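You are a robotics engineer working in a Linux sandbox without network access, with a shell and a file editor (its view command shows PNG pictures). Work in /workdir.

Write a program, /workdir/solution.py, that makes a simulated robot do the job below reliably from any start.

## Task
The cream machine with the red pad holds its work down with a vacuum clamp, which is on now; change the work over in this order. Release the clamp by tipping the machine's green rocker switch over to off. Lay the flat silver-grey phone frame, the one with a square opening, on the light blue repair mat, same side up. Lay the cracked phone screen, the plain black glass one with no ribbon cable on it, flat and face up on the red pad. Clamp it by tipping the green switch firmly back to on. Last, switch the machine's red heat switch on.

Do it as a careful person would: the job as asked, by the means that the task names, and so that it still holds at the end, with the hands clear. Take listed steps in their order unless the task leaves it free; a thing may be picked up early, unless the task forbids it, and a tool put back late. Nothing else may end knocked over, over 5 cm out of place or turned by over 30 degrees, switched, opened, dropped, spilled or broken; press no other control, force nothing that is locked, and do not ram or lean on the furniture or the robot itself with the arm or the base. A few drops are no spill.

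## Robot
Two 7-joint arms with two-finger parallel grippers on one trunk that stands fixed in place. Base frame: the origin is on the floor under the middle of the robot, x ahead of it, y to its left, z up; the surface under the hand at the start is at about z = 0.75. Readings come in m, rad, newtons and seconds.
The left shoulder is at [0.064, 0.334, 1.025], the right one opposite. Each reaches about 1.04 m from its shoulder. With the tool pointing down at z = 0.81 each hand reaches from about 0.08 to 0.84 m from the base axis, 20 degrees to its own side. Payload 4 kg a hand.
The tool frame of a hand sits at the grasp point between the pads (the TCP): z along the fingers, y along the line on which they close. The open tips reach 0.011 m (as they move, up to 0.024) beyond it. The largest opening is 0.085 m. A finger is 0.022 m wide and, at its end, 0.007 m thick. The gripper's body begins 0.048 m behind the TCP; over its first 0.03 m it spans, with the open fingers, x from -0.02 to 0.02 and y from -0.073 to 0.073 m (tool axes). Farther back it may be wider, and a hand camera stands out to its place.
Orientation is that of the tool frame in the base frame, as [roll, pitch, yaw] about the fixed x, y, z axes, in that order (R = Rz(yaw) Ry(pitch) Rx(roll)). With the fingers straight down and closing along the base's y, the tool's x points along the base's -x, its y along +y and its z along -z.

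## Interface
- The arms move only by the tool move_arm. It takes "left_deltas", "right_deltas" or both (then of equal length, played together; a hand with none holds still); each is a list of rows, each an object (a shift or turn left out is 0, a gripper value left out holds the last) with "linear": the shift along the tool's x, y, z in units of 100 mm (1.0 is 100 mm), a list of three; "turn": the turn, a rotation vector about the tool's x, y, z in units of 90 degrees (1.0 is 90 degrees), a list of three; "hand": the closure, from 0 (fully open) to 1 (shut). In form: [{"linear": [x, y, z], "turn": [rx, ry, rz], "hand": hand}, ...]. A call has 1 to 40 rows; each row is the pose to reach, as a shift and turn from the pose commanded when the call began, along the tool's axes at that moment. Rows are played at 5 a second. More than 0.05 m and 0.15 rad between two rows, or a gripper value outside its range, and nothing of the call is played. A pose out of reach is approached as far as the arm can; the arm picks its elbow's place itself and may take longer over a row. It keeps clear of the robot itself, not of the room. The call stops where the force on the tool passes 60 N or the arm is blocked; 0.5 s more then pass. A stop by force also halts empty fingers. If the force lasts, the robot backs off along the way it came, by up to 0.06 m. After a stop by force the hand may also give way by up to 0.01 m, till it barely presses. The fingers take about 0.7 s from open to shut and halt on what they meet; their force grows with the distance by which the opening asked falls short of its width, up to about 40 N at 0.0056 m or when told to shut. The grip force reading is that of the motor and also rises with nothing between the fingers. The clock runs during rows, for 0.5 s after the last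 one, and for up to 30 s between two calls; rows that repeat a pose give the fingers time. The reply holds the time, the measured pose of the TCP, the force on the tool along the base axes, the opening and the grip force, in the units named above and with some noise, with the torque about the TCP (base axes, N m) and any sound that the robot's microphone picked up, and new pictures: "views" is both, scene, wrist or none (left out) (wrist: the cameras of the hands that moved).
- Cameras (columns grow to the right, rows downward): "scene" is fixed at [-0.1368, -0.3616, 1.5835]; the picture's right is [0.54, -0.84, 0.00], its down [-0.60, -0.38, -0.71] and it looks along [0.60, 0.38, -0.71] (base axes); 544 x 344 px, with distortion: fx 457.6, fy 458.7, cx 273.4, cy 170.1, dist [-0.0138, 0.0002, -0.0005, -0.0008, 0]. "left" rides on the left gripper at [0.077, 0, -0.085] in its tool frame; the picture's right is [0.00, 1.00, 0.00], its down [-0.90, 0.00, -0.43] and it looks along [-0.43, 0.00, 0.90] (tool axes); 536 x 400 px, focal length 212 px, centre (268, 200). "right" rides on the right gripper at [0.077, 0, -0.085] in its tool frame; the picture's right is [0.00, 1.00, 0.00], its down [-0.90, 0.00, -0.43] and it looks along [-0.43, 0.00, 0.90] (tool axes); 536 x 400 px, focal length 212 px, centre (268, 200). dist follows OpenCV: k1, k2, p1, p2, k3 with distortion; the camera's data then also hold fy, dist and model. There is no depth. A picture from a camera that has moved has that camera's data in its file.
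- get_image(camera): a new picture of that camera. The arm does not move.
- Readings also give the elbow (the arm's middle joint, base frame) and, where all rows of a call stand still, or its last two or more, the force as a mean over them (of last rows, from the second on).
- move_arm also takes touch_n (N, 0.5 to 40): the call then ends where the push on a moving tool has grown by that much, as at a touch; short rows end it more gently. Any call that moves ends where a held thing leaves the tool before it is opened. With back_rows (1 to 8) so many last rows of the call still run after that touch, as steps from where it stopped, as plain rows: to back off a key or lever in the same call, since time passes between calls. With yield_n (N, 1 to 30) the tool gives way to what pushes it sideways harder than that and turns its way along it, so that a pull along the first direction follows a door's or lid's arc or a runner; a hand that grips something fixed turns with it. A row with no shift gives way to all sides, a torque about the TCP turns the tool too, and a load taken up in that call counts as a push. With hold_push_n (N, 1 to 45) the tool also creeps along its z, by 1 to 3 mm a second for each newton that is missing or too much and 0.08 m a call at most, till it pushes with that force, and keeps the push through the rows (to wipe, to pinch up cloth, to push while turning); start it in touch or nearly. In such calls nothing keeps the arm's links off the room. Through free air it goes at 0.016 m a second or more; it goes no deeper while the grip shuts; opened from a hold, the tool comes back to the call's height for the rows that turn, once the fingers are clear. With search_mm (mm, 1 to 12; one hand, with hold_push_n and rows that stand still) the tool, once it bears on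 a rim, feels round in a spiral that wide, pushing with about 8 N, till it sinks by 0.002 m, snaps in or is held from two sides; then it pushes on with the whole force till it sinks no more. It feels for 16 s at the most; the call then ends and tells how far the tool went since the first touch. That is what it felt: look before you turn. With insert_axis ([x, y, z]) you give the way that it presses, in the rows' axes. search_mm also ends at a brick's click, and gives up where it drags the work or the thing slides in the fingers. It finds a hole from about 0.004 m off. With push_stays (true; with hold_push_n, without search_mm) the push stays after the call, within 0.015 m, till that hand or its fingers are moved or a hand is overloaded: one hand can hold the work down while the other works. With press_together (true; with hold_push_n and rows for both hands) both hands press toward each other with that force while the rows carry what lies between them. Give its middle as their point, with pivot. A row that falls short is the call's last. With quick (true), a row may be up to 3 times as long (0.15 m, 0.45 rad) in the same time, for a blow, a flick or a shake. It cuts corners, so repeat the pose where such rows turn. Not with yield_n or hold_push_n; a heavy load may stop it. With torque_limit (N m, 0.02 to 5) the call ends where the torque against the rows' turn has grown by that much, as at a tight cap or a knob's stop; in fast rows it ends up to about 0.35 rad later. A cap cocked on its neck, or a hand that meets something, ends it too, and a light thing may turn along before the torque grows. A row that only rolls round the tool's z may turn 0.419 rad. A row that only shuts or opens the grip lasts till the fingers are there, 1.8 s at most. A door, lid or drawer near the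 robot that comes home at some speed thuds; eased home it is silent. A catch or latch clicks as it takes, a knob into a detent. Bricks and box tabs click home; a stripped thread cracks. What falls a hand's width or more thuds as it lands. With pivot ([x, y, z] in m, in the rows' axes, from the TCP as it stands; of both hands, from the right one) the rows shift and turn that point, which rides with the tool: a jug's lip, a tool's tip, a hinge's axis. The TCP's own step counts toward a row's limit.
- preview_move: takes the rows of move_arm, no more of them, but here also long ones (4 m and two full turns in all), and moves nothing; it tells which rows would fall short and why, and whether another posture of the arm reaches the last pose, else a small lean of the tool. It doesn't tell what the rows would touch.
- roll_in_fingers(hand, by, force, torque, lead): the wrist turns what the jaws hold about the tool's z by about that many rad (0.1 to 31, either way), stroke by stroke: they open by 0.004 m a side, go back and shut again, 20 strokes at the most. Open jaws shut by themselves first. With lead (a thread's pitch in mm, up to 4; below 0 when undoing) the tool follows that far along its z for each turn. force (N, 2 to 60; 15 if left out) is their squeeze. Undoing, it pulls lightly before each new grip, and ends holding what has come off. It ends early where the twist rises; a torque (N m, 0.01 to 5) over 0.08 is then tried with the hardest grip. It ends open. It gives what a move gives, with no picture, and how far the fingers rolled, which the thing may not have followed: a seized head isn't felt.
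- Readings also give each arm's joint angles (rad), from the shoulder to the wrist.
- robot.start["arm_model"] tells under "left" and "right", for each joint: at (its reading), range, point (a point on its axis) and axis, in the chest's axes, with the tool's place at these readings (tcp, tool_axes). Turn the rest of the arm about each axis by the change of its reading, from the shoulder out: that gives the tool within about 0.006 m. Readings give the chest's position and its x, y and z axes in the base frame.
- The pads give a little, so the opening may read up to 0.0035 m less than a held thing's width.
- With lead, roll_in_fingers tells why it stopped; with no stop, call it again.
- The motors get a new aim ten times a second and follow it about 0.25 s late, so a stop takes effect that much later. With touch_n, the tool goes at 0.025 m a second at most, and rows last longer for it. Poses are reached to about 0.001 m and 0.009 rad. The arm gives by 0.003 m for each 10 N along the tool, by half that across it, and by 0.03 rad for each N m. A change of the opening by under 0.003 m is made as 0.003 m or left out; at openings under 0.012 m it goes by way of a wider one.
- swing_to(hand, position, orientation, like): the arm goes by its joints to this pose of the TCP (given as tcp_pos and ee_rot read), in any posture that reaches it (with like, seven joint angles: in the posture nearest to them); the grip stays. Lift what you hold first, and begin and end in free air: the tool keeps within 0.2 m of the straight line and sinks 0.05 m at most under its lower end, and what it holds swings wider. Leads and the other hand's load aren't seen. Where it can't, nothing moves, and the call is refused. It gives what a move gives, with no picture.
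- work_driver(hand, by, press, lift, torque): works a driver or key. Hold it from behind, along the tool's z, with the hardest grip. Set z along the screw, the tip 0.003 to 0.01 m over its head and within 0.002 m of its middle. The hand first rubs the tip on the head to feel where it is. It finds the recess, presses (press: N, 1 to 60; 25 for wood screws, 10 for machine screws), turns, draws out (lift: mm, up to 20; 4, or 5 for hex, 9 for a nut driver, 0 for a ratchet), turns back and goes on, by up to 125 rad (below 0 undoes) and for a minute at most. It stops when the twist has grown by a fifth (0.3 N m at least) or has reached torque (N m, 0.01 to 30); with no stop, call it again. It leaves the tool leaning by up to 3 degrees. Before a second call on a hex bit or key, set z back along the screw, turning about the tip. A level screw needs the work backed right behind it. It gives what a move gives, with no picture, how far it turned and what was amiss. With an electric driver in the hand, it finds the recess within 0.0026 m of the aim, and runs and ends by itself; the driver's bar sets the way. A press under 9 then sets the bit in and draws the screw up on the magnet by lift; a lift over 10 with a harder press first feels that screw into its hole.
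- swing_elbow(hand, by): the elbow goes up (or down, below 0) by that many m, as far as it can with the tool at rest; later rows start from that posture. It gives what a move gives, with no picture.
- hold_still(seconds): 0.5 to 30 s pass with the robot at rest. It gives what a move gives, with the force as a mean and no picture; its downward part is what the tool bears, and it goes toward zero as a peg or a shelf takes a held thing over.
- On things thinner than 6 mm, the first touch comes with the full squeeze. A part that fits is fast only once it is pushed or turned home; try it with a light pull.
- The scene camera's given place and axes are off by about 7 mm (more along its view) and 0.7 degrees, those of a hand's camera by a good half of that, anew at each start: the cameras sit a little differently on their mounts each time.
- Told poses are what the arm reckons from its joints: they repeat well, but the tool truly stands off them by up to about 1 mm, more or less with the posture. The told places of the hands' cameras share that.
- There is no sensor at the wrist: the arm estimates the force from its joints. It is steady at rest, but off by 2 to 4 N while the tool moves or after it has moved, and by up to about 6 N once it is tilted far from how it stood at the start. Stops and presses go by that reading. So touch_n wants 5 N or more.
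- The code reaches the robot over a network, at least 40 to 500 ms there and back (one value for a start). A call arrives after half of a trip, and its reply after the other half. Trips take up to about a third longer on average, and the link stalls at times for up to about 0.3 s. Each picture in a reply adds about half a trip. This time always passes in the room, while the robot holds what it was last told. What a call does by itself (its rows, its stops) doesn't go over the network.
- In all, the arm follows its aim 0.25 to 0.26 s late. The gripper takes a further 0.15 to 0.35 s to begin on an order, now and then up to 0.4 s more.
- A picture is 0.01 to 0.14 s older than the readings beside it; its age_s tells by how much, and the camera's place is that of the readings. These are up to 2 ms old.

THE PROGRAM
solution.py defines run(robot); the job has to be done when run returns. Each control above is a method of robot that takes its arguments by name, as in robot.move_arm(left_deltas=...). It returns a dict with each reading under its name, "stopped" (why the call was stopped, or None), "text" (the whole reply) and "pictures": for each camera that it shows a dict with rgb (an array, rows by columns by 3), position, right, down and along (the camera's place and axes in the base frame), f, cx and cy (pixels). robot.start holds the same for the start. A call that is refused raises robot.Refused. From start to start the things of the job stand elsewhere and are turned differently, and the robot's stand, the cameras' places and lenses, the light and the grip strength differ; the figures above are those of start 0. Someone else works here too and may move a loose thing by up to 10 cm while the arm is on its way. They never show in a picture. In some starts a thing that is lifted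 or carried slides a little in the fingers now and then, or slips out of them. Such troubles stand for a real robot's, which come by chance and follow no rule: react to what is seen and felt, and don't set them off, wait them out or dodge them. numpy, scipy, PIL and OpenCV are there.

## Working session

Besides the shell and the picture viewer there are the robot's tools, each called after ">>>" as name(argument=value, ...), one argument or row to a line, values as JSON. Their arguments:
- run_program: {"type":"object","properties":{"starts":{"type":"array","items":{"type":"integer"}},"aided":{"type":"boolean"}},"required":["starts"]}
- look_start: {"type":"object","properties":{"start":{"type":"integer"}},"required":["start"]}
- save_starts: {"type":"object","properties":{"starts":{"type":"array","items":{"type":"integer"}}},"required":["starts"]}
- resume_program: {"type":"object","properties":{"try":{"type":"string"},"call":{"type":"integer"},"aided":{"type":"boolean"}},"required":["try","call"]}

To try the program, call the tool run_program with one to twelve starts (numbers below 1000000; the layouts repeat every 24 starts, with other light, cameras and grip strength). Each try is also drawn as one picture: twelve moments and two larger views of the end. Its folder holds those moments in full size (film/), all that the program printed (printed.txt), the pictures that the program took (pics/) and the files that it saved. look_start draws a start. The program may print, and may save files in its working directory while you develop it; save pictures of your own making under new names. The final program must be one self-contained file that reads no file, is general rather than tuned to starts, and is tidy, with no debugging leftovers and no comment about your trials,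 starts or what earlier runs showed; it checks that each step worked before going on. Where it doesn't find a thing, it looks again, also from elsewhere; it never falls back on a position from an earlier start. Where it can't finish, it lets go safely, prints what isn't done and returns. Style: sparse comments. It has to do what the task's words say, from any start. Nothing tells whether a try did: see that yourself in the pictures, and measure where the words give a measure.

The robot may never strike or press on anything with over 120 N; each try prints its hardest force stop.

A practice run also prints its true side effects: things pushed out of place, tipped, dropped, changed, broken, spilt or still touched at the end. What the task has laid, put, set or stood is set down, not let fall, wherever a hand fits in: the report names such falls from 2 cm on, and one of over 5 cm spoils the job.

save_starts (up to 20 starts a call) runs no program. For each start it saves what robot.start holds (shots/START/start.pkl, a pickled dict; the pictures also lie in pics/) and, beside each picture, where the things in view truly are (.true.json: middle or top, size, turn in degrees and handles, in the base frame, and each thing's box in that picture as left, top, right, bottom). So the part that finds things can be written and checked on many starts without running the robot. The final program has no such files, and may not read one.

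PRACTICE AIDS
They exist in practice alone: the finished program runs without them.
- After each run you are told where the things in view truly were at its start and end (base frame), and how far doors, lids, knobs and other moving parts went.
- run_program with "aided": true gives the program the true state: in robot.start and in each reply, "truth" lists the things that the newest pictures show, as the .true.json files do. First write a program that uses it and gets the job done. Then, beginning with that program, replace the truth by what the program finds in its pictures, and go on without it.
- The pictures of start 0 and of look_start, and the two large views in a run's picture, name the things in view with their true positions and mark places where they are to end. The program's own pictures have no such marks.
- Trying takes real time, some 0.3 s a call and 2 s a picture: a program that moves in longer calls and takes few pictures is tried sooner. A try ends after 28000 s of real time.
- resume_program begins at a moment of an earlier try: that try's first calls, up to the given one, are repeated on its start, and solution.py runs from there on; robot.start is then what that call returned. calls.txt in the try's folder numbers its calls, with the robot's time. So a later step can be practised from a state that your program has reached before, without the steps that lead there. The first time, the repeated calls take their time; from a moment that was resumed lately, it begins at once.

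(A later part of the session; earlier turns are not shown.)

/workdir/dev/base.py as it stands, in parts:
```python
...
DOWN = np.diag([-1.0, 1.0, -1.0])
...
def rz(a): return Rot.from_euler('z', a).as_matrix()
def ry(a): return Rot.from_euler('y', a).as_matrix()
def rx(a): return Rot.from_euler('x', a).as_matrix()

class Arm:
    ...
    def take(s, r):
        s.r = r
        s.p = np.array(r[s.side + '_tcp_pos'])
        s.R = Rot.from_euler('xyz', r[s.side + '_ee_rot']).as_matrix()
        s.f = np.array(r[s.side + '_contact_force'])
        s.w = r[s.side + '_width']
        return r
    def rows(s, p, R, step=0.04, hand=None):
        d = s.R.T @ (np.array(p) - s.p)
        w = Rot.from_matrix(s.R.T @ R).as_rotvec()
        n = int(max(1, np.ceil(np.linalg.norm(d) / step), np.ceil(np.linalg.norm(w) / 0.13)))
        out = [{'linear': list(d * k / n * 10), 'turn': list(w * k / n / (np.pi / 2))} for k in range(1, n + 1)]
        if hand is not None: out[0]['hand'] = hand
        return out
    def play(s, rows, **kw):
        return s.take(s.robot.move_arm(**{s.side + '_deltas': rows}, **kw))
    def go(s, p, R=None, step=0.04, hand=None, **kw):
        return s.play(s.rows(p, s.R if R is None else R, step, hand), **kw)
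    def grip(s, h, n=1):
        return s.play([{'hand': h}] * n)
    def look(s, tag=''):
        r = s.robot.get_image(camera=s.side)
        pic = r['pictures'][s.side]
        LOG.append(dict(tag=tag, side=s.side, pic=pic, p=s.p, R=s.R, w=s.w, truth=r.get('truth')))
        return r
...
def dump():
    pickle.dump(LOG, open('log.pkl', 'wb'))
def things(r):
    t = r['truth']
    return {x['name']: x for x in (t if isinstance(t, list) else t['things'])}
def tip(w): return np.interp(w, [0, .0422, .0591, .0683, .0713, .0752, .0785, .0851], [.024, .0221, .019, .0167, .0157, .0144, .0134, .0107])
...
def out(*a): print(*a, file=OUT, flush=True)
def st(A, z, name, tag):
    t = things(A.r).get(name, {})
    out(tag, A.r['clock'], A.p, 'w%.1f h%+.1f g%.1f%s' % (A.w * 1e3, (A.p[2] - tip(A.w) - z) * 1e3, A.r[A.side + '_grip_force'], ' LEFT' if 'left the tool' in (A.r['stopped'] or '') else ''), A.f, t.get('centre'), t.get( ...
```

```bash
cd /workdir; cat dev/base.py > solution.py; cat >> solution.py <<'E'
def run(robot):
    L, R = Arm(robot, 'left'), Arm(robot, 'right')
    A = L; name = 'cracked phone screen'; z = 0.753
    def pose():
        t = things(A.r)[name]
        return np.array(t['centre']), rz(np.radians(t['yaw'] % 180)) @ DOWN
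    def push(tag, g, Rr, hand, d, n=8):
        A.go([A.p[0], A.p[1], 0.80]); A.go([g[0], g[1], 0.80], Rr, hand=hand); A.go([g[0], g[1], 0.785], Rr); zz = z + tip(A.w) - 0.0005
        A.go([g[0], g[1], zz], Rr, step=0.004); st(A, z, name, tag)
        for j in range(3):
            A.play([{'linear': list(np.array(d) * 0.01 * k)} for k in range(1, 5)]); st(A, z, name, '   pushed')
    c, R0 = pose()
    A.go([c[0], c[1], 0.82], R0, hand=0.3); A.look()
    R1 = rz(-np.pi / 2) @ R0
    push('long edge, finger side', c - R1[:, 0] * 0.051, R1, 0.6, [1, 0, 0])
    c, R0 = pose()
    push('long edge, finger back', c + R0[:, 1] * 0.049, R0, 1.0, [0, -1, 0])
    c, R0 = pose(); R1 = rz(-np.pi / 2) @ R0
    push('short edge, finger back', c - R0[:, 0] * 0.091, R1, 1.0, [0, -1, 0])
    c, R0 = pose(); R1 = rz(-np.pi / 2) @ R0 @ rx(0.06)
    g = c - R0[:, 0] * (0.083 - 0.0425)
    A.go([A.p[0], A.p[1], 0.80]); A.go([g[0], g[1], 0.78], R1, hand=0)
    A.go([g[0], g[1], 0.76], R1, step=0.001, touch_n=5); st(A, z, name, 'short edge, inner face')
    for j in range(3):
        A.go(A.p + R0[:, 0] * 0.004, R1, step=0.001); st(A, z, name, '   pushed')
    A.go([A.p[0], A.p[1], 0.80])
E
```

```text
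(no output)
```

>>> run_program(
  starts=[24],
  aided=true,
)

```text
start 24: the program ran to its end; ended at 52 s after 30 calls; force stops 0; side effects: none; picture: runs/015_start24/film.png
truly, at the start (base frame, m): vacuum switch middle [0.35, -0.205, 0.811], turned to 9.0 degrees (shut -9.0, open 9.0); phone midframe middle [0.435, -0.235, 0.832], turned -83.0 degrees; silicone repair mat middle [0.447, 0.151, 0.753], turned -90.0 degrees; cracked phone screen middle [0.347, 0.213, 0.754], turned -93.0 degrees; separator pad top [0.45, -0.255, 0.83], turned -90.0 degrees; heat switch middle [0.35, -0.175, 0.811], turned to -9.0 degrees (shut -9.0, open 9.0); temperature dial middle [0.349, -0.325, 0.818], turned to 0.0 degrees (shut 0.0, open 270.0); heated screen separator middle [0.412, -0.255, 0.79], turned -90.0 degrees; tweezer leaf middle [0.389, 0.021, 0.757], turned to -0.0 degrees (shut 0.0, open 3.0); black tweezers middle [0.387, 0.018, 0.754], turned -132.0 degrees; cross precision screwdriver middle [0.437, 0.01, 0.759], turned 26.0 degrees; cleaning brush middle [0.458, 0.076, 0.761], turned 45.0 degrees; small glue tube middle [0.377, -0.008, 0.757], turned -142.0 degrees; flux syringe middle [0.43, -0.017, 0.759], turned 26.0 degrees; steel probe middle [0.448, 0.026, 0.755], turned 18.0 degrees; nylon pry stick middle [0.452, 0.04, 0.754], turned 26.0 degrees
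truly, at the end (base frame, m): vacuum switch middle [0.35, -0.205, 0.811], turned to 9.0 degrees (shut -9.0, open 9.0); phone midframe middle [0.435, -0.235, 0.832], turned -83.0 degrees; silicone repair mat middle [0.447, 0.151, 0.753], turned -90.0 degrees; cracked phone screen middle [0.339, 0.21, 0.754], turned -93.0 degrees; separator pad top [0.45, -0.255, 0.83], turned -90.0 degrees; heat switch middle [0.35, -0.175, 0.811], turned to -9.0 degrees (shut -9.0, open 9.0); side key middle [0.449, 0.277, 0.754], turned -90.0 degrees; speaker mesh strip middle [0.453, 0.282, 0.753], turned -90.0 degrees; steel opening pick middle [0.474, 0.239, 0.753], turned -90.0 degrees; polyimide tape strip middle [0.482, 0.246, 0.754], turned -90.0 degrees; sim card middle [0.456, 0.152, 0.753], turned -90.0 degrees; camera lens cover middle [0.49, 0.259, 0.755], turned -90.0 degrees; sim eject pin middle [0.461, 0.151, 0.753], turned -90.0 degrees; plastic opening pick middle [0.492, 0.271, 0.753], turned -30.0 degrees; plastic opening pick middle [0.497, 0.272, 0.754], turned -5.0 degrees; old glue string middle [0.497, 0.289, 0.754], turned -90.0 degrees
truly, parts that move: vacuum switch turns from -9 (shut) to 9 (open) degrees: 9 at the start, 9 to 9 on the way, 9 at the end; heat switch turns from -9 (shut) to 9 (open) degrees: -9 at the start, -9 to -9 on the way, -9 at the end; temperature dial turns from 0 (shut) to 270 (open) degrees: 0 at the start, 0 to 0 on the way, 0 at the end; tweezer leaf turns from 0 (shut) to 3 (open) degrees: -0 at the start, -0 to -0 on the way, -0 at the end
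```

```bash
cd /workdir; cat runs/015*/out.txt
```

```text
long edge, finger side 10.4 [0.3987 0.2099 0.7761] w34.6 h+0.7 g0.3 [-0.7 -0.7  3.2] [0.347, 0.213, 0.754] -93.0 0
   pushed 12.0 [0.3966 0.2099 0.7762] w34.6 h+0.8 g0.2 [ 1.9 -0.9  3.7] [0.347, 0.213, 0.754] -93.0 0
   pushed 13.5 [0.3921 0.2103 0.7761] w34.6 h+0.7 g0.3 [ 2.2 -1.4  3.3] [0.345, 0.213, 0.754] -93.0 0
   pushed 15.1 [0.388  0.2106 0.7762] w34.6 h+0.8 g0.2 [ 1.4 -0.8  2.5] [0.341, 0.213, 0.754] -93.0 0
long edge, finger back 22.0 [0.2923 0.2154 0.7772] w0.0 h+0.2 g15.9 [-0.5  0.2  0.3] [0.338, 0.214, 0.754] -93.0 0
   pushed 23.6 [0.2957 0.2153 0.7773] w0.0 h+0.3 g15.7 [-0.7 -0.5  1.4] [0.338, 0.214, 0.754] -93.0 0
   pushed 25.2 [0.299  0.2156 0.7783] w0.0 h+1.3 g15.5 [-3.1  1.3  5.6] [0.338, 0.214, 0.754] -93.0 0
   pushed 26.9 [0.3031 0.2154 0.7783] w0.0 h+1.3 g12.3 [-3.9  1.1  5.8] [0.339, 0.214, 0.754] -93.0 0
short edge, finger back 33.9 [0.344  0.3049 0.777 ] w0.0 h+0.0 g11.7 [-1.3 -2.2  4.2] [0.339, 0.214, 0.754] -93.0 0
   pushed 35.4 [0.3435 0.3012 0.777 ] w0.0 h+0.0 g12.1 [-0.3 -0.2  2.9] [0.339, 0.214, 0.754] -93.0 0
   pushed 37.1 [0.3436 0.2979 0.777 ] w0.0 h+0.0 g12.3 [-0.1  3.   2. ] [0.339, 0.213, 0.754] -93.0 0
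   pushed 38.7 [0.3437 0.2944 0.7781] w0.0 h+1.1 g16.0 [-0.7  4.4  4.6] [0.339, 0.212, 0.754] -93.0 0
short edge, inner face 45.6 [0.3414 0.2525 0.7663] w85.3 h+2.6 g0.1 [-0.5 -1.4  2.5] [0.339, 0.212, 0.754] -93.0 0
   pushed 47.4 [0.3413 0.249  0.7668] w85.3 h+3.1 g0.9 [0.4 0.9 2.4] [0.339, 0.212, 0.754] -93.0 0
   pushed 49.2 [0.3411 0.2454 0.7678] w85.3 h+4.1 g1.1 [0.2 2.7 4.9] [0.339, 0.211, 0.754] -93.0 0
   pushed 50.9 [0.3405 0.2421 0.7679] w85.3 h+4.2 g0.9 [-0.5  4.1  5.3] [0.339, 0.21, 0.754] -93.0 0
```

```bash
cd /workdir; cat dev/base.py > solution.py; cat >> solution.py <<'E'
def run(robot):
    L, R = Arm(robot, 'left'), Arm(robot, 'right')
    A = L; name = 'cracked phone screen'; z = 0.753
    def pose(ref=90):
        t = things(A.r)[name]
        return np.array(t['centre']), rz(np.radians((t['yaw'] - ref + 90) % 180 - 90 + ref)) @ DOWN
    c, R0 = pose()
    A.go([c[0], c[1], 0.82], R0, hand=0); A.look()
    for pitch in (0.5, 0.8, 1.0):
        for w in (0.072, 0.070):
            c, R0 = pose(); R1 = R0 @ ry(pitch)
            g = np.array([c[0], c[1], z]) - R1 @ [-0.011, 0, tip(0.074)]
            A.go(g + [0, 0, 0.02], R1, hand=0); A.go(g - [0, 0, 0.001], R1, step=0.005); A.grip(1 - w / 0.085); st(A, z, name, 'pitch %.1f %.3f' % (pitch, w))
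            A.go(g + [0, 0, 0.01], R1, step=0.002); A.take(robot.hold_still(seconds=3)); st(A, z, name, '   lift')
            A.go(g, R1, step=0.003); A.grip(0); A.go(g + [0, 0, 0.03])
    c, R0 = pose()
    A.go([c[0], c[1], 0.80], rz(-np.pi/2) @ R0, hand=1)
    ref = 90
    first = True
    for k in range(8):
        c, R0 = pose(ref)
        u = -R0[:, 0]; n = np.array([u[1], -u[0], 0])
        ang = np.degrees(np.arctan2(u[1], u[0])); ref = ang
        if ang < 4: break
        R1 = rz(-np.pi / 2) @ R0
        g = c - u * 0.058 + n * (0.037 + 0.011); g[2] = z + 0.0242
        if first:
            A.go(g + n * 0.004 + [0, 0, 0.01], R1); A.go(g + n * 0.004, R1, step=0.004); first = False
        cor = c + u * 0.033; cor[2] = g[2]
        da = -np.radians(min(ang, 25)); rows = []
        for j in range(1, 11):
            Q = rz(da * j / 10)
            rows += A.rows(cor + Q @ (g - cor), Q @ R1, step=9)[-1:]
        A.play(rows); st(A, z, name, 'turn')
    A.go(A.p + n * 0.003 + [0, 0, 0.02]); A.grip(0)
    c, R1 = pose(0)
    g = c + R1[:, 0] * (c[0] - 0.281)
    A.go([g[0], g[1], 0.80], R1); A.look(); A.go([g[0], g[1], 0.759], R1, step=0.01); st(A, z, name, 'down')
    for w in (0.0765, 0.073, 0.080, 0.072, 0.080, 0.070, 0.08, 0.068, 0):
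        A.grip(1 - w / 0.085)
        if w < 0.075: st(A, z, name, 'grip %.4f' % w)
    A.go([g[0], g[1], 0.78], R1, step=0.01); A.go([g[0] + 0.05, g[1], 0.78], R1, step=0.01); st(A, z, name, 'lift')
    A.take(robot.hold_still(seconds=10)); A.look(); st(A, z, name, 'held')
    dump()
E
```

```text
(no output)
```

>>> run_program(
  starts=[24],
  aided=true,
)

```text
start 24: the program crashed; ended at 102 s after 57 calls; force stops 0; side effects: screen is still touched; picture: runs/016_start24/film.png
truly, at the start (base frame, m): vacuum switch middle [0.35, -0.205, 0.811], turned to 9.0 degrees (shut -9.0, open 9.0); phone midframe middle [0.435, -0.235, 0.832], turned -83.0 degrees; silicone repair mat middle [0.447, 0.151, 0.753], turned -90.0 degrees; cracked phone screen middle [0.347, 0.213, 0.754], turned -93.0 degrees; separator pad top [0.45, -0.255, 0.83], turned -90.0 degrees; heat switch middle [0.35, -0.175, 0.811], turned to -9.0 degrees (shut -9.0, open 9.0); temperature dial middle [0.349, -0.325, 0.818], turned to 0.0 degrees (shut 0.0, open 270.0); heated screen separator middle [0.412, -0.255, 0.79], turned -90.0 degrees; tweezer leaf middle [0.389, 0.021, 0.757], turned to -0.0 degrees (shut 0.0, open 3.0); black tweezers middle [0.387, 0.018, 0.754], turned -132.0 degrees; cross precision screwdriver middle [0.437, 0.01, 0.759], turned 26.0 degrees; cleaning brush middle [0.458, 0.076, 0.761], turned 45.0 degrees; small glue tube middle [0.377, -0.008, 0.757], turned -142.0 degrees; flux syringe middle [0.43, -0.017, 0.759], turned 26.0 degrees; steel probe middle [0.448, 0.026, 0.755], turned 18.0 degrees; nylon pry stick middle [0.452, 0.04, 0.754], turned 26.0 degrees
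truly, at the end (base frame, m): vacuum switch middle [0.35, -0.205, 0.811], turned to 9.0 degrees (shut -9.0, open 9.0); phone midframe middle [0.435, -0.235, 0.832], turned -83.0 degrees; silicone repair mat middle [0.446, 0.151, 0.753], turned -90.0 degrees; cracked phone screen middle [0.301, 0.227, 0.755], turned -128.0 degrees; separator pad top [0.45, -0.255, 0.83], turned -90.0 degrees; heat switch middle [0.35, -0.175, 0.811], turned to -9.0 degrees (shut -9.0, open 9.0); tweezer leaf middle [0.389, 0.021, 0.757], turned to -0.0 degrees (shut 0.0, open 3.0); sim card middle [0.456, 0.152, 0.753], turned -90.0 degrees; sim eject pin middle [0.461, 0.151, 0.753], turned -90.0 degrees; small glue tube middle [0.377, -0.008, 0.757], turned -142.0 degrees; label scrap middle [0.418, 0.303, 0.753], turned -90.0 degrees; cleaning brush middle [0.458, 0.076, 0.761], turned 45.0 degrees; steel opening pick middle [0.474, 0.238, 0.753], turned -90.0 degrees; cross precision screwdriver middle [0.437, 0.01, 0.759], turned 26.0 degrees; nylon pry stick middle [0.452, 0.04, 0.754], turned 27.0 degrees; steel probe middle [0.448, 0.026, 0.755], turned 18.0 degrees
truly, parts that move: vacuum switch turns from -9 (shut) to 9 (open) degrees: 9 at the start, 9 to 9 on the way, 9 at the end; heat switch turns from -9 (shut) to 9 (open) degrees: -9 at the start, -9 to -9 on the way, -9 at the end; temperature dial turns from 0 (shut) to 270 (open) degrees: 0 at the start, 0 to 0 on the way, 0 at the end; tweezer leaf turns from 0 (shut) to 3 (open) degrees: -0 at the start, -0 to -0 on the way, -0 at the end
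Traceback (most recent call last):
  File "solution.py", line 86, in run
    A.play(rows); st(A, z, name, 'turn')
    ~~~~~~^^^^^^
  File "solution.py", line 30, in play
    return s.take(s.robot.move_arm(**{s.side + '_deltas': rows}, **kw))
                  ~~~~~~~~~~~~~~~~^^^^^^^^^^^^^^^^^^^^^^^^^^^^^^^^^^^^
Refused: row 1 steps farther than a row can; nothing moved
```

```bash
cd /workdir; cat runs/016*/out.txt
```

```text
pitch 0.5 0.072 8.5 [0.3464 0.2104 0.7713] w73.4 h+3.3 g3.3 [-0.6  1.9  6. ] [0.347, 0.213, 0.754] -93.0 0
   lift 13.8 [0.3465 0.2105 0.7764] w72.4 h+8.1 g0.0 [-0.7  1.1 -0.6] [0.347, 0.213, 0.754] -93.0 0
pitch 0.5 0.070 21.8 [0.3474 0.2114 0.772 ] w72.4 h+3.7 g3.9 [-0.9  3.3  3.7] [0.348, 0.213, 0.754] -93.0 0
   lift 27.3 [0.3468 0.2106 0.7795] w72.4 h+11.2 g4.0 [ 0.3  2.1 -1.6] [0.347, 0.212, 0.761] -93.0 0
pitch 0.8 0.072 35.9 [0.3475 0.2145 0.7715] w73.1 h+3.4 g2.6 [1.2 4.2 5.7] [0.347, 0.211, 0.754] -93.0 0
   lift 41.6 [0.3463 0.2136 0.7793] w72.4 h+11.0 g0.6 [-2.   1.3 -0.9] [0.346, 0.21, 0.761] -94.0 0
pitch 0.8 0.070 49.7 [0.3459 0.2135 0.7714] w72.4 h+3.1 g4.0 [-0.4  3.4  5.6] [0.346, 0.21, 0.754] -94.0 0
   lift 55.4 [0.3465 0.2126 0.7804] w72.4 h+12.1 g4.5 [-1.   3.1 -0.1] [0.346, 0.21, 0.762] -93.0 0
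pitch 1.0 0.072 63.7 [0.3477 0.217  0.7704] w73.4 h+2.4 g2.9 [1.  4.5 5. ] [0.347, 0.209, 0.754] -94.0 0
   lift 69.5 [0.346  0.2143 0.7787] w72.4 h+10.4 g0.6 [-1.6  2.5  0.4] [0.346, 0.207, 0.762] -94.0 0
pitch 1.0 0.070 77.6 [0.3462 0.2147 0.7707] w72.4 h+2.4 g4.7 [-2.4  6.4  4.9] [0.346, 0.208, 0.754] -93.0 0
   lift 83.1 [0.3468 0.2141 0.7785] w72.4 h+10.2 g3.6 [-1.2  3.8  0.3] [0.346, 0.207, 0.762] -94.0 0
turn 95.8 [0.3476 0.1362 0.7779] w0.0 h+0.9 g18.1 [-0.7 -1.3  0.6] [0.323, 0.213, 0.754] -109.0 0
turn 98.6 [0.3058 0.145  0.7784] w0.0 h+1.4 g12.3 [ 1.3 -0.9  4.7] [0.305, 0.224, 0.754] -126.0 5
turn 101.3 [0.2678 0.1651 0.7761] w0.0 h-0.9 g17.6 [-0.6 -1.4  0.5] [0.301, 0.227, 0.754] -128.0 8
```

```bash
cd /workdir; cat dev/base.py > solution.py; cat >> solution.py <<'E'
def trial(A, name, ref, z, home, pitch, w):
    t = things(A.r)[name]; c = np.array(t['centre'])
    R1 = rz(np.radians((t['yaw'] - ref + 90) % 180 - 90 + ref)) @ DOWN @ ry(pitch)
    off = R1 @ [-0.011, 0, tip(0.073)]
    g = np.array([c[0], c[1], z]) - off
    A.go(g + [0, 0, 0.012], R1, hand=0); A.go(g - [0, 0, 0.0015], R1, step=0.005); A.grip(1 - w / 0.085)
    s = 'w%.1f g%.1f f%.1f' % (A.w * 1e3, A.r[A.side + '_grip_force'], A.f[2])
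    A.go(g + [0, 0, 0.009], R1, step=0.003)
    up = A.R.T @ [0, 0, 1.]; sx = A.R.T @ [1., 0, 0]; sy = A.R.T @ [0, 1., 0]
    A.play([{'linear': list(v)} for v in (up * 0.1, up * 0, sx * 0.06, -sx * 0.06, sy * 0.1, -sy * 0.1, 0 * up)] + [{}] * 10)
    t = things(A.r)[name]; ok = t['centre'][2] > z + 0.005
    out(name[:7], pitch, w, s, '| w%.1f g%.1f' % (A.w * 1e3, A.r[A.side + '_grip_force']), 'dz %.0f' % ((t['centre'][2] - (A.p + off)[2]) * 1e3), t['tilt'], 'OK' if ok else '--')
    if ok: g = np.array([home[0], home[1], z]) - off; A.go(g + [0, 0, 0.009], R1)
    A.go(g + [0, 0, 0.0005 if ok else 0.01], R1, step=0.003); A.grip(0); A.go(g + [0, 0, 0.015])
def run(robot):
    L, R = Arm(robot, 'left'), Arm(robot, 'right')
    T = things(robot.start)
    p = np.array(T['vacuum switch']['centre']) + [-0.0165, 0, 0.049]
    R.go(p, DOWN, hand=1); R.go(p - [0, 0, 0.03], DOWN, step=0.002, touch_n=10); R.go(p + [0.05, 0, 0.08], hand=0)
    c = T['cracked phone screen']['centre']; pad = T['separator pad']['top']
    L.go([c[0], c[1], 0.82], rz(np.pi / 2) @ DOWN, hand=0); L.look(); L.grip(0)
    for pitch in (0.8, 0.6, 0.45, 0.3, 0.15):
        for w in (0.070, 0.068, 0.065):
            trial(L, 'cracked phone screen', 90, 0.753, c, pitch, w)
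    R.go([pad[0], pad[1], 0.89], rz(-np.pi / 2) @ DOWN, hand=0); R.look(); R.grip(0)
    for pitch in (0.8, 0.6, 0.45, 0.3, 0.15):
        for w in (0.0715, 0.0695, 0.0665):
            trial(R, 'phone midframe', -90, 0.83, pad, pitch, w)
E
```

```text
(no output)
```

>>> run_program(
  starts=[0],
  aided=true,
)

```text
start 0: the program ran to its end; ended at 405 s after 279 calls; force stops 0; side effects: none; picture: runs/017_start0/film.png
truly, at the start (base frame, m): vacuum switch middle [0.35, -0.205, 0.811], turned to 9.0 degrees (shut -9.0, open 9.0); phone midframe middle [0.435, -0.235, 0.832], turned -83.0 degrees; silicone repair mat middle [0.447, 0.151, 0.753], turned -90.0 degrees; cracked phone screen middle [0.347, 0.213, 0.754], turned -93.0 degrees; separator pad top [0.45, -0.255, 0.83], turned -90.0 degrees; heat switch middle [0.35, -0.175, 0.811], turned to -9.0 degrees (shut -9.0, open 9.0); temperature dial middle [0.349, -0.325, 0.818], turned to 0.0 degrees (shut 0.0, open 270.0); heated screen separator middle [0.412, -0.255, 0.79], turned -90.0 degrees; tweezer leaf middle [0.389, 0.021, 0.757], turned to -0.0 degrees (shut 0.0, open 3.0); black tweezers middle [0.387, 0.018, 0.754], turned -132.0 degrees; cross precision screwdriver middle [0.437, 0.01, 0.759], turned 26.0 degrees; cleaning brush middle [0.458, 0.076, 0.761], turned 45.0 degrees; small glue tube middle [0.377, -0.008, 0.757], turned -142.0 degrees; flux syringe middle [0.43, -0.017, 0.759], turned 26.0 degrees; steel probe middle [0.448, 0.026, 0.755], turned 18.0 degrees; nylon pry stick middle [0.452, 0.04, 0.754], turned 26.0 degrees
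truly, at the end (base frame, m): vacuum switch middle [0.35, -0.205, 0.811], turned to -9.0 degrees (shut -9.0, open 9.0); phone midframe middle [0.449, -0.254, 0.832], turned -83.0 degrees; silicone repair mat middle [0.446, 0.151, 0.753], turned -90.0 degrees; cracked phone screen middle [0.346, 0.212, 0.754], turned -93.0 degrees; separator pad top [0.45, -0.255, 0.83], turned -90.0 degrees; heat switch middle [0.35, -0.175, 0.811], turned to -9.0 degrees (shut -9.0, open 9.0); heated screen separator middle [0.412, -0.255, 0.79], turned -90.0 degrees; sim card middle [0.456, 0.152, 0.753], turned -90.0 degrees; label scrap middle [0.418, 0.303, 0.753], turned -90.0 degrees; sim eject pin middle [0.461, 0.151, 0.753], turned -90.0 degrees; temperature dial middle [0.349, -0.325, 0.818], turned to 0.0 degrees (shut 0.0, open 270.0); steel opening pick middle [0.474, 0.238, 0.753], turned -90.0 degrees; polyimide tape strip middle [0.482, 0.246, 0.754], turned -90.0 degrees; camera lens cover middle [0.49, 0.259, 0.755], turned -90.0 degrees; plastic opening pick middle [0.492, 0.271, 0.753], turned -30.0 degrees; plastic opening pick middle [0.497, 0.272, 0.754], turned -5.0 degrees
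truly, parts that move: vacuum switch turns from -9 (shut) to 9 (open) degrees: 9 at the start, -9 to 9 on the way, -9 at the end; heat switch turns from -9 (shut) to 9 (open) degrees: -9 at the start, -9 to -9 on the way, -9 at the end; temperature dial turns from 0 (shut) to 270 (open) degrees: 0 at the start, 0 to 0 on the way, 0 at the end; tweezer leaf turns from 0 (shut) to 3 (open) degrees: -0 at the start, -0 to -0 on the way, -0 at the end
```

```bash
cd /workdir; cat runs/017*/out.txt
```

```text
cracked 0.8 0.07 w72.3 g10.7 f6.7 | w72.3 g10.8 dz 0 0 OK
cracked 0.8 0.068 w72.3 g21.8 f9.1 | w72.3 g21.3 dz -0 1 OK
cracked 0.8 0.065 w72.3 g38.3 f6.9 | w72.3 g38.0 dz 0 0 OK
cracked 0.6 0.07 w72.3 g7.6 f5.9 | w72.3 g6.7 dz 0 0 OK
cracked 0.6 0.068 w72.3 g21.8 f5.6 | w72.3 g22.2 dz 0 0 OK
cracked 0.6 0.065 w72.3 g39.0 f9.3 | w72.3 g38.9 dz 0 0 OK
cracked 0.45 0.07 w72.3 g7.8 f7.8 | w72.3 g7.2 dz 0 0 OK
cracked 0.45 0.068 w72.3 g22.2 f8.7 | w72.3 g21.7 dz 1 0 OK
cracked 0.45 0.065 w72.3 g38.7 f7.4 | w72.3 g39.0 dz -0 0 OK
cracked 0.3 0.07 w72.3 g7.1 f7.5 | w72.3 g6.7 dz 0 1 OK
cracked 0.3 0.068 w72.3 g22.4 f7.9 | w72.3 g21.7 dz 1 0 OK
cracked 0.3 0.065 w72.3 g38.3 f7.5 | w72.3 g38.6 dz 0 0 OK
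cracked 0.15 0.07 w72.3 g10.0 f7.2 | w72.3 g9.9 dz 1 0 OK
cracked 0.15 0.068 w72.3 g19.6 f7.0 | w72.3 g19.3 dz 1 1 OK
cracked 0.15 0.065 w72.3 g38.8 f6.5 | w72.3 g38.0 dz -0 0 OK
phone m 0.8 0.0715 w73.9 g10.7 f3.6 | w73.9 g10.6 dz 1 0 OK
phone m 0.8 0.0695 w73.9 g23.1 f5.2 | w73.9 g23.2 dz 1 0 OK
phone m 0.8 0.0665 w73.9 g38.7 f4.5 | w73.9 g39.1 dz 1 0 OK
phone m 0.6 0.0715 w73.9 g11.5 f4.6 | w73.9 g10.4 dz 2 0 OK
phone m 0.6 0.0695 w73.9 g22.8 f8.4 | w73.9 g23.2 dz 1 0 OK
phone m 0.6 0.0665 w73.9 g38.9 f4.4 | w73.9 g38.9 dz 1 0 OK
phone m 0.45 0.0715 w73.9 g11.4 f4.6 | w73.9 g10.2 dz 2 0 OK
phone m 0.45 0.0695 w73.9 g22.9 f5.7 | w73.9 g22.3 dz 1 0 OK
phone m 0.45 0.0665 w73.9 g38.7 f4.8 | w73.9 g38.8 dz 1 0 OK
phone m 0.3 0.0715 w73.9 g11.5 f4.3 | w73.9 g10.6 dz 1 1 OK
phone m 0.3 0.0695 w73.9 g22.9 f3.1 | w73.9 g22.9 dz 1 0 OK
phone m 0.3 0.0665 w73.9 g38.1 f4.4 | w73.9 g37.9 dz 1 1 OK
phone m 0.15 0.0715 w73.9 g11.4 f3.9 | w73.9 g11.0 dz 1 1 OK
phone m 0.15 0.0695 w73.9 g23.0 f3.8 | w73.9 g21.8 dz 1 0 OK
phone m 0.15 0.0665 w73.9 g37.7 f6.7 | w73.9 g37.5 dz 1 1 OK
```

```bash
cd /workdir
python3 - <<'E'
import pickle,numpy as np
for side in ('left','right'):
    Q=np.array([pickle.load(open(f'/workdir/shots/{s}/start.pkl','rb'))[side+'_joint angles'] for s in range(40)])
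    E=np.array([pickle.load(open(f'/workdir/shots/{s}/start.pkl','rb'))[side+'_ee_rot'] for s in range(40)])
    print(side,Q.min(0),Q.max(0),np.abs(E).min(0),np.abs(E).max(0))
E
cat dev/base.py > solution.py; cat >> solution.py <<'E'
PITCH = 0.445
CAM = np.array([0.077, 0, -0.085])
def pose(yaw, pitch=PITCH): return rz(yaw) @ DOWN @ ry(pitch)
def view(A, c, yaw, tag, pitch=PITCH):
    R = pose(yaw, pitch); A.go(np.array(c) - R @ CAM, R, hand=0); return A.look(tag)
def snd(A): return {k: v for k, v in A.r.items() if not k.startswith(('left', 'right', 'chest', 'stopped')) and k not in ('text', 'truth', 'pictures', 'clock')}
def press(A, c, sgn, F):
    p = np.array([c[0] + sgn * 0.0165, c[1], 0.87])
    A.go(p, DOWN, hand=1); A.go(p - [0, 0, 0.022], DOWN)
    A.go(p - [0, 0, 0.04], DOWN, step=0.001, touch_n=F); out('pressed', A.p, A.f, snd(A))
    A.go(p, DOWN)
    r = view(A, [c[0], c[1], 0.96], 0, 'switch', 0); T = things(r); out(T['vacuum switch']['now'], T['heat switch']['now'])
def move(A, name, z, to, zc):
    t = things(A.r)[name]; c = np.array(t['centre']); yaw = np.radians(t['yaw'] % 180 - 180)
    view(A, [c[0], c[1], z + 0.19], yaw, name[:7])
    t = things(A.grip(0))[name]; c = np.array(t['centre']); yaw = np.radians(t['yaw'] % 180 - 180)
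    R = pose(yaw); k = np.array([-0.011, 0, tip(0.073)]); g = np.array([c[0], c[1], z]) - R @ k
    A.go(g + [0, 0, 0.008], R); A.look('hover')
    A.go(g - [0, 0, 0.01], R, step=0.001, touch_n=5); st(A, z, name, 'touch')
    A.go([g[0], g[1], A.p[2] + 0.0025], R); A.grip(1 - 0.066 / 0.085); st(A, z, name, 'grip')
    A.go(g + [0, 0, zc - z], R, step=0.02); st(A, z, name, 'lift'); A.look('held')
    R = pose(-np.pi / 2); g = np.array(to) - R @ k
    A.go(g + [0, 0, zc - to[2]], R); st(A, z, name, 'carry'); out(snd(A))
    A.go(g + [0, 0, 0.008], R, step=0.02); A.look('held low')
    A.go(g - [0, 0, 0.01], R, step=0.001, touch_n=5); st(A, to[2], name, 'down')
    A.grip(0); view(A, [to[0], to[1], to[2] + 0.19], -np.pi / 2, 'placed')
def run(robot):
    L, R = Arm(robot, 'left'), Arm(robot, 'right')
    T = things(robot.start)
    pad = np.array(T['separator pad']['top']); mat = np.array(T['silicone repair mat']['centre'])
    try:
        L.go([0.33, 0.52, 1.15], rz(0.8) @ DOWN)
        view(R, [0.42, -0.1, 1.25], 0, 'survey')
        view(R, pad + [-0.04, 0, 0.22], 0, 'c1')
        view(R, pad + [-0.04, 0.03, 0.19], -np.pi / 2, 'c2')
        view(R, pad + [0.02, 0.06, 0.17], -2.6, 'c3', 0)
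        view(R, pad + [-0.1, 0.05, 0.13], 0, 'c4', 0)
        press(R, T['vacuum switch']['centre'], -1, 10)
        view(R, [mat[0] - 0.03, mat[1], 1.03], -np.pi / 2, 'mat'); R.grip(0)
        move(R, 'cracked phone screen', 0.753, mat + [-0.105, 0.125, 0], 0.765)
        view(R, [mat[0] - 0.03, mat[1], 1.03], -np.pi / 2, 'mat')
        view(R, pad + [0, 0, 0.22], -np.pi / 2, 'pad'); R.grip(0)
        move(R, 'phone midframe', 0.83, mat + [-0.105, -0.043, 0], 0.845)
        view(R, pad + [0, 0, 0.19], -np.pi / 2, 'pad')
        view(R, [mat[0] - 0.03, mat[1], 1.03], -np.pi / 2, 'mat'); R.grip(0)
        move(R, 'cracked phone screen', 0.753, pad, 0.845)
        press(R, T['vacuum switch']['centre'], 1, 10)
        press(R, T['heat switch']['centre'], 1, 10)
    finally:
        dump()
E
```

```text
left [-0.143  0.14  -0.826  0.756 -0.014  1.442  2.36 ] [0.749 0.696 0.063 1.41  0.244 1.861 2.62 ] [3.14 0.   3.14] [3.142e+00 2.000e-03 3.142e+00]
right [-0.887 -0.55  -1.567  1.3   -0.417  1.428 -2.628] [2.22  0.593 1.829 1.616 0.583 1.803 2.733] [3.138 0.    3.139] [3.142 0.004 3.142]
```

>>> run_program(
  starts=[2,19],
  aided=true,
)

```text
start 2: the program ran to its end; ended at 127 s after 93 calls; force stops 0; side effects: none; picture: runs/018_start2/film.png
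truly, at the start (base frame, m): vacuum switch middle [0.4, -0.155, 0.811], turned to 9.0 degrees (shut -9.0, open 9.0); phone midframe middle [0.491, -0.237, 0.832], turned -110.0 degrees; silicone repair mat middle [0.497, 0.201, 0.753], turned -90.0 degrees; cracked phone screen middle [0.397, 0.263, 0.754], turned -93.0 degrees; separator pad top [0.5, -0.205, 0.83], turned -90.0 degrees; heat switch middle [0.4, -0.125, 0.811], turned to -9.0 degrees (shut -9.0, open 9.0); temperature dial middle [0.399, -0.275, 0.818], turned to 0.0 degrees (shut 0.0, open 270.0); heated screen separator middle [0.462, -0.205, 0.79], turned -90.0 degrees; curing box lid middle [0.504, -0.5, 0.804], turned to -0.0 degrees (shut 0.0, open 105.0); heated screen separator cord middle [0.661, -0.195, 0.76]; uv curing box middle [0.476, -0.5, 0.773], turned -90.0 degrees; cleaning brush middle [0.508, 0.126, 0.761], turned 45.0 degrees; flat precision screwdriver middle [0.605, -0.072, 0.755], turned 3.0 degrees; tweezer leaf middle [0.439, 0.071, 0.757], turned to -0.0 degrees (shut 0.0, open 3.0); black tweezers middle [0.437, 0.068, 0.754], turned -132.0 degrees; cross precision screwdriver middle [0.487, 0.06, 0.759], turned 26.0 degrees
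truly, at the end (base frame, m): vacuum switch middle [0.4, -0.155, 0.811], turned to 9.0 degrees (shut -9.0, open 9.0); phone midframe middle [0.391, 0.158, 0.754], turned -90.0 degrees; silicone repair mat middle [0.497, 0.201, 0.753], turned -90.0 degrees; cracked phone screen middle [0.5, -0.204, 0.831], turned -90.0 degrees; separator pad top [0.5, -0.205, 0.83], turned -90.0 degrees; heat switch middle [0.4, -0.125, 0.811], turned to 9.0 degrees (shut -9.0, open 9.0); heated screen separator middle [0.462, -0.205, 0.79], turned -90.0 degrees; flat precision screwdriver middle [0.605, -0.072, 0.755], turned 3.0 degrees; temperature dial middle [0.399, -0.275, 0.818], turned to 0.0 degrees (shut 0.0, open 270.0); star precision screwdriver middle [0.6, -0.045, 0.755], turned -6.0 degrees; flux syringe middle [0.48, 0.033, 0.759], turned 26.0 degrees; small glue tube middle [0.427, 0.042, 0.757], turned -142.0 degrees; cross precision screwdriver middle [0.487, 0.06, 0.759], turned 26.0 degrees; flux brush middle [0.502, 0.056, 0.756], turned 26.0 degrees; heated screen separator cord middle [0.661, -0.195, 0.76]; tweezer leaf middle [0.439, 0.071, 0.757], turned to -0.0 degrees (shut 0.0, open 3.0)
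truly, parts that move: vacuum switch turns from -9 (shut) to 9 (open) degrees: 9 at the start, -9 to 9 on the way, 9 at the end; heat switch turns from -9 (shut) to 9 (open) degrees: -9 at the start, -9 to 9 on the way, 9 at the end; temperature dial turns from 0 (shut) to 270 (open) degrees: 0 at the start, 0 to 0 on the way, 0 at the end; curing box lid turns from 0 (shut) to 105 (open) degrees: -0 at the start, -0 to -0 on the way, -0 at the end; tweezer leaf turns from 0 (shut) to 3 (open) degrees: -0 at the start, -0 to -0 on the way, -0 at the end; glass cleaner spray trigger turns from 0 (shut) to 20 (open) degrees: -0 at the start, -0 to -0 on the way, -0 at the end

start 19: the program ran to its end; ended at 123 s after 93 calls; force stops 0; side effects: none; picture: runs/018_start19/film.png
truly, at the start (base frame, m): vacuum switch middle [0.35, -0.105, 0.811], turned to 9.0 degrees (shut -9.0, open 9.0); phone midframe middle [0.461, -0.158, 0.832], turned 66.0 degrees; silicone repair mat middle [0.447, 0.251, 0.753], turned -90.0 degrees; cracked phone screen middle [0.347, 0.313, 0.754], turned -93.0 degrees; separator pad top [0.45, -0.155, 0.83], turned -90.0 degrees; heat switch middle [0.35, -0.075, 0.811], turned to -9.0 degrees (shut -9.0, open 9.0); temperature dial middle [0.349, -0.225, 0.818], turned to 0.0 degrees (shut 0.0, open 270.0); heated screen separator middle [0.412, -0.155, 0.79], turned -90.0 degrees; cleaning brush middle [0.458, 0.176, 0.761], turned 45.0 degrees; cross precision screwdriver middle [0.437, 0.11, 0.759], turned 26.0 degrees; nylon pry stick middle [0.452, 0.14, 0.754], turned 26.0 degrees; tweezer leaf middle [0.389, 0.121, 0.757], turned to -0.0 degrees (shut 0.0, open 3.0); steel probe middle [0.448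, 0.126, 0.755], turned 18.0 degrees; flux brush middle [0.452, 0.106, 0.756], turned 26.0 degrees; black tweezers middle [0.387, 0.118, 0.754], turned -132.0 degrees; flux syringe middle [0.43, 0.083, 0.759], turned 26.0 degrees
truly, at the end (base frame, m): vacuum switch middle [0.35, -0.105, 0.811], turned to 9.0 degrees (shut -9.0, open 9.0); phone midframe middle [0.343, 0.208, 0.754], turned 90.0 degrees; silicone repair mat middle [0.447, 0.251, 0.753], turned -90.0 degrees; cracked phone screen middle [0.45, -0.153, 0.831], turned -90.0 degrees; separator pad top [0.45, -0.155, 0.83], turned -90.0 degrees; heat switch middle [0.35, -0.075, 0.811], turned to 9.0 degrees (shut -9.0, open 9.0); heated screen separator middle [0.412, -0.155, 0.79], turned -90.0 degrees; flat precision screwdriver middle [0.555, -0.022, 0.755], turned 3.0 degrees; temperature dial middle [0.349, -0.225, 0.818], turned to 0.0 degrees (shut 0.0, open 270.0); star precision screwdriver middle [0.55, 0.005, 0.755], turned -6.0 degrees; flux syringe middle [0.43, 0.083, 0.759], turned 26.0 degrees; small glue tube middle [0.377, 0.092, 0.757], turned -142.0 degrees; cross precision screwdriver middle [0.437, 0.11, 0.759], turned 26.0 degrees; flux brush middle [0.452, 0.106, 0.756], turned 26.0 degrees; heated screen separator cord middle [0.611, -0.145, 0.76]; tweezer leaf middle [0.389, 0.121, 0.757], turned to -0.0 degrees (shut 0.0, open 3.0)
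truly, parts that move: vacuum switch turns from -9 (shut) to 9 (open) degrees: 9 at the start, -9 to 9 on the way, 9 at the end; heat switch turns from -9 (shut) to 9 (open) degrees: -9 at the start, -9 to 9 on the way, 9 at the end; temperature dial turns from 0 (shut) to 270 (open) degrees: 0 at the start, 0 to 0 on the way, 0 at the end; tweezer leaf turns from 0 (shut) to 3 (open) degrees: -0 at the start, -0 to -0 on the way, -0 at the end; glass cleaner spray trigger turns from 0 (shut) to 20 (open) degrees: -0 at the start, -0 to -0 on the way, -0 at the end; curing box lid turns from 0 (shut) to 105 (open) degrees: -0 at the start, -0 to -0 on the way, -0 at the end
```

```bash
cd /workdir; cat runs/018*/out.txt
```

```text
pressed [ 0.3331 -0.1048  0.8384] [-0.8 -1.8  2.5] {}
-9.0 -9.0
touch 37.8 [0.3467 0.3165 0.7675] w85.2 h+3.8 g0.0 [-0.8  2.4  0.9] [0.347, 0.313, 0.754] -93.0 0
grip 40.1 [0.347 0.317 0.772] w72.5 h+3.7 g21.7 [-0.1  1.   3. ] [0.348, 0.314, 0.754] -93.0 0
lift 41.6 [0.3477 0.3153 0.7801] w72.5 h+11.8 g21.3 [-0.5  1.1 -0.3] [0.348, 0.312, 0.762] -93.0 0
carry 43.4 [0.3428 0.38   0.7848] w72.5 h+16.5 g21.9 [ 0.   2.4 -1.3] [0.344, 0.377, 0.767] -90.0 0
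{}
down 47.0 [0.342  0.3795 0.7729] w72.5 h+4.6 g21.3 [-0.8  0.8  0.4] [0.343, 0.376, 0.755] -90.0 0
touch 63.4 [ 0.4628 -0.155   0.8453] w85.2 h+4.6 g0.3 [0.1 1.  0.3] [0.461, -0.158, 0.832] 66.0 0
grip 65.8 [ 0.4633 -0.1548  0.8491] w73.9 h+4.3 g34.8 [0.7 1.7 4.1] [0.462, -0.158, 0.832] 66.0 0
lift 66.6 [ 0.4609 -0.1545  0.8617] w73.9 h+16.9 g34.3 [-0.3  1.4 -1.6] [0.46, -0.158, 0.844] 66.0 0
carry 70.0 [0.3415 0.2104 0.8647] w73.9 h+19.9 g34.7 [-0.6  1.1 -0.7] [0.342, 0.207, 0.847] 90.0 0
{}
down 75.7 [0.3418 0.2114 0.7717] w73.9 h+3.9 g34.9 [-1.   1.1 -0.1] [0.343, 0.208, 0.754] 90.0 0
touch 91.8 [0.3428 0.3792 0.7676] w85.2 h+3.9 g0.8 [-0.9  1.3  1.9] [0.343, 0.376, 0.755] -90.0 0
grip 93.9 [0.3437 0.3792 0.7721] w72.5 h+3.8 g23.5 [-0.5  1.7  2.3] [0.345, 0.377, 0.754] -90.0 0
lift 95.6 [0.3422 0.3798 0.8613] w72.5 h+93.0 g24.2 [-0.5  1.4  0.6] [0.343, 0.378, 0.844] -90.0 0
carry 99.1 [ 0.4496 -0.1528  0.8642] w72.5 h+95.9 g25.2 [-0.9  2.9 -0.7] [0.45, -0.155, 0.847] -90.0 0
{}
down 102.7 [ 0.4502 -0.1507  0.8496] w72.5 h+4.3 g24.5 [-0.4  0.7  2.3] [0.45, -0.153, 0.832] -90.0 0
pressed [ 0.3661 -0.1052  0.8385] [-1.3 -0.2  0.8] {}
9.0 -9.0
pressed [ 0.3666 -0.076   0.8384] [-2.4 -0.6  2.8] {}
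9.0 9.0
pressed [ 0.3843 -0.155   0.8385] [-0.3 -0.3  1.7] {}
-9.0 -9.0
touch 38.5 [0.3975 0.2664 0.7672] w85.1 h+3.5 g0.5 [ 0.2 -0.6  1.7] [0.397, 0.263, 0.754] -93.0 0
grip 41.0 [0.3961 0.2668 0.7718] w72.4 h+3.5 g15.2 [-2.2 -2.5  3.7] [0.396, 0.264, 0.754] -93.0 0
lift 41.8 [0.3973 0.2657 0.7813] w72.4 h+13.0 g15.1 [ 0.  -1.   0.1] [0.397, 0.263, 0.763] -93.0 1
carry 43.0 [0.3922 0.3297 0.7832] w72.4 h+14.9 g15.3 [ 1.  -0.2  0.8] [0.392, 0.327, 0.765] -90.0 0
{}
down 47.0 [0.3929 0.3297 0.7724] w72.4 h+4.1 g15.1 [ 0.  -0.7  2.2] [0.393, 0.327, 0.755] -90.0 1
touch 63.2 [ 0.4924 -0.2346  0.8447] w85.1 h+4.0 g0.1 [-0.6 -0.7  1.4] [0.491, -0.237, 0.832] -110.0 0
grip 65.8 [ 0.4926 -0.2338  0.8489] w73.9 h+4.1 g21.9 [-1.1 -1.   3.2] [0.491, -0.237, 0.832] -110.0 0
lift 66.6 [ 0.4916 -0.2336  0.8611] w73.9 h+16.3 g21.5 [ 0.2 -1.3  0.7] [0.49, -0.237, 0.844] -109.0 0
carry 69.5 [0.3949 0.1623 0.8638] w73.9 h+19.0 g21.0 [ 0.4 -1.3 -0.5] [0.395, 0.158, 0.847] -90.0 0
{}
down 74.8 [0.3913 0.1616 0.7714] w73.9 h+3.6 g21.3 [-0.7 -0.1  1.6] [0.391, 0.158, 0.754] -90.0 0
touch 94.5 [0.3932 0.3301 0.7674] w85.1 h+3.7 g0.0 [ 0.  -0.5  3.1] [0.393, 0.327, 0.755] -90.0 0
grip 97.1 [0.3928 0.3307 0.7718] w72.4 h+3.5 g16.8 [-0.4 -2.1  3.7] [0.393, 0.328, 0.754] -90.0 0
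lift 98.7 [0.3925 0.3301 0.8609] w72.4 h+92.6 g16.6 [ 0.2 -0.2 -0.7] [0.393, 0.327, 0.844] -89.0 0
carry 102.2 [ 0.5013 -0.2011  0.8651] w72.4 h+96.8 g17.3 [0.6 0.4 0.4] [0.501, -0.204, 0.848] -89.0 0
{}
down 106.0 [ 0.5005 -0.2011  0.8494] w72.4 h+4.1 g17.1 [ 0.3 -0.7  1.8] [0.5, -0.204, 0.832] -90.0 0
pressed [ 0.416  -0.1554  0.8384] [-0.2  0.2  1.8] {}
9.0 -9.0
pressed [ 0.4167 -0.1253  0.8383] [ 0.3 -1.   2.2] {}
9.0 9.0
```

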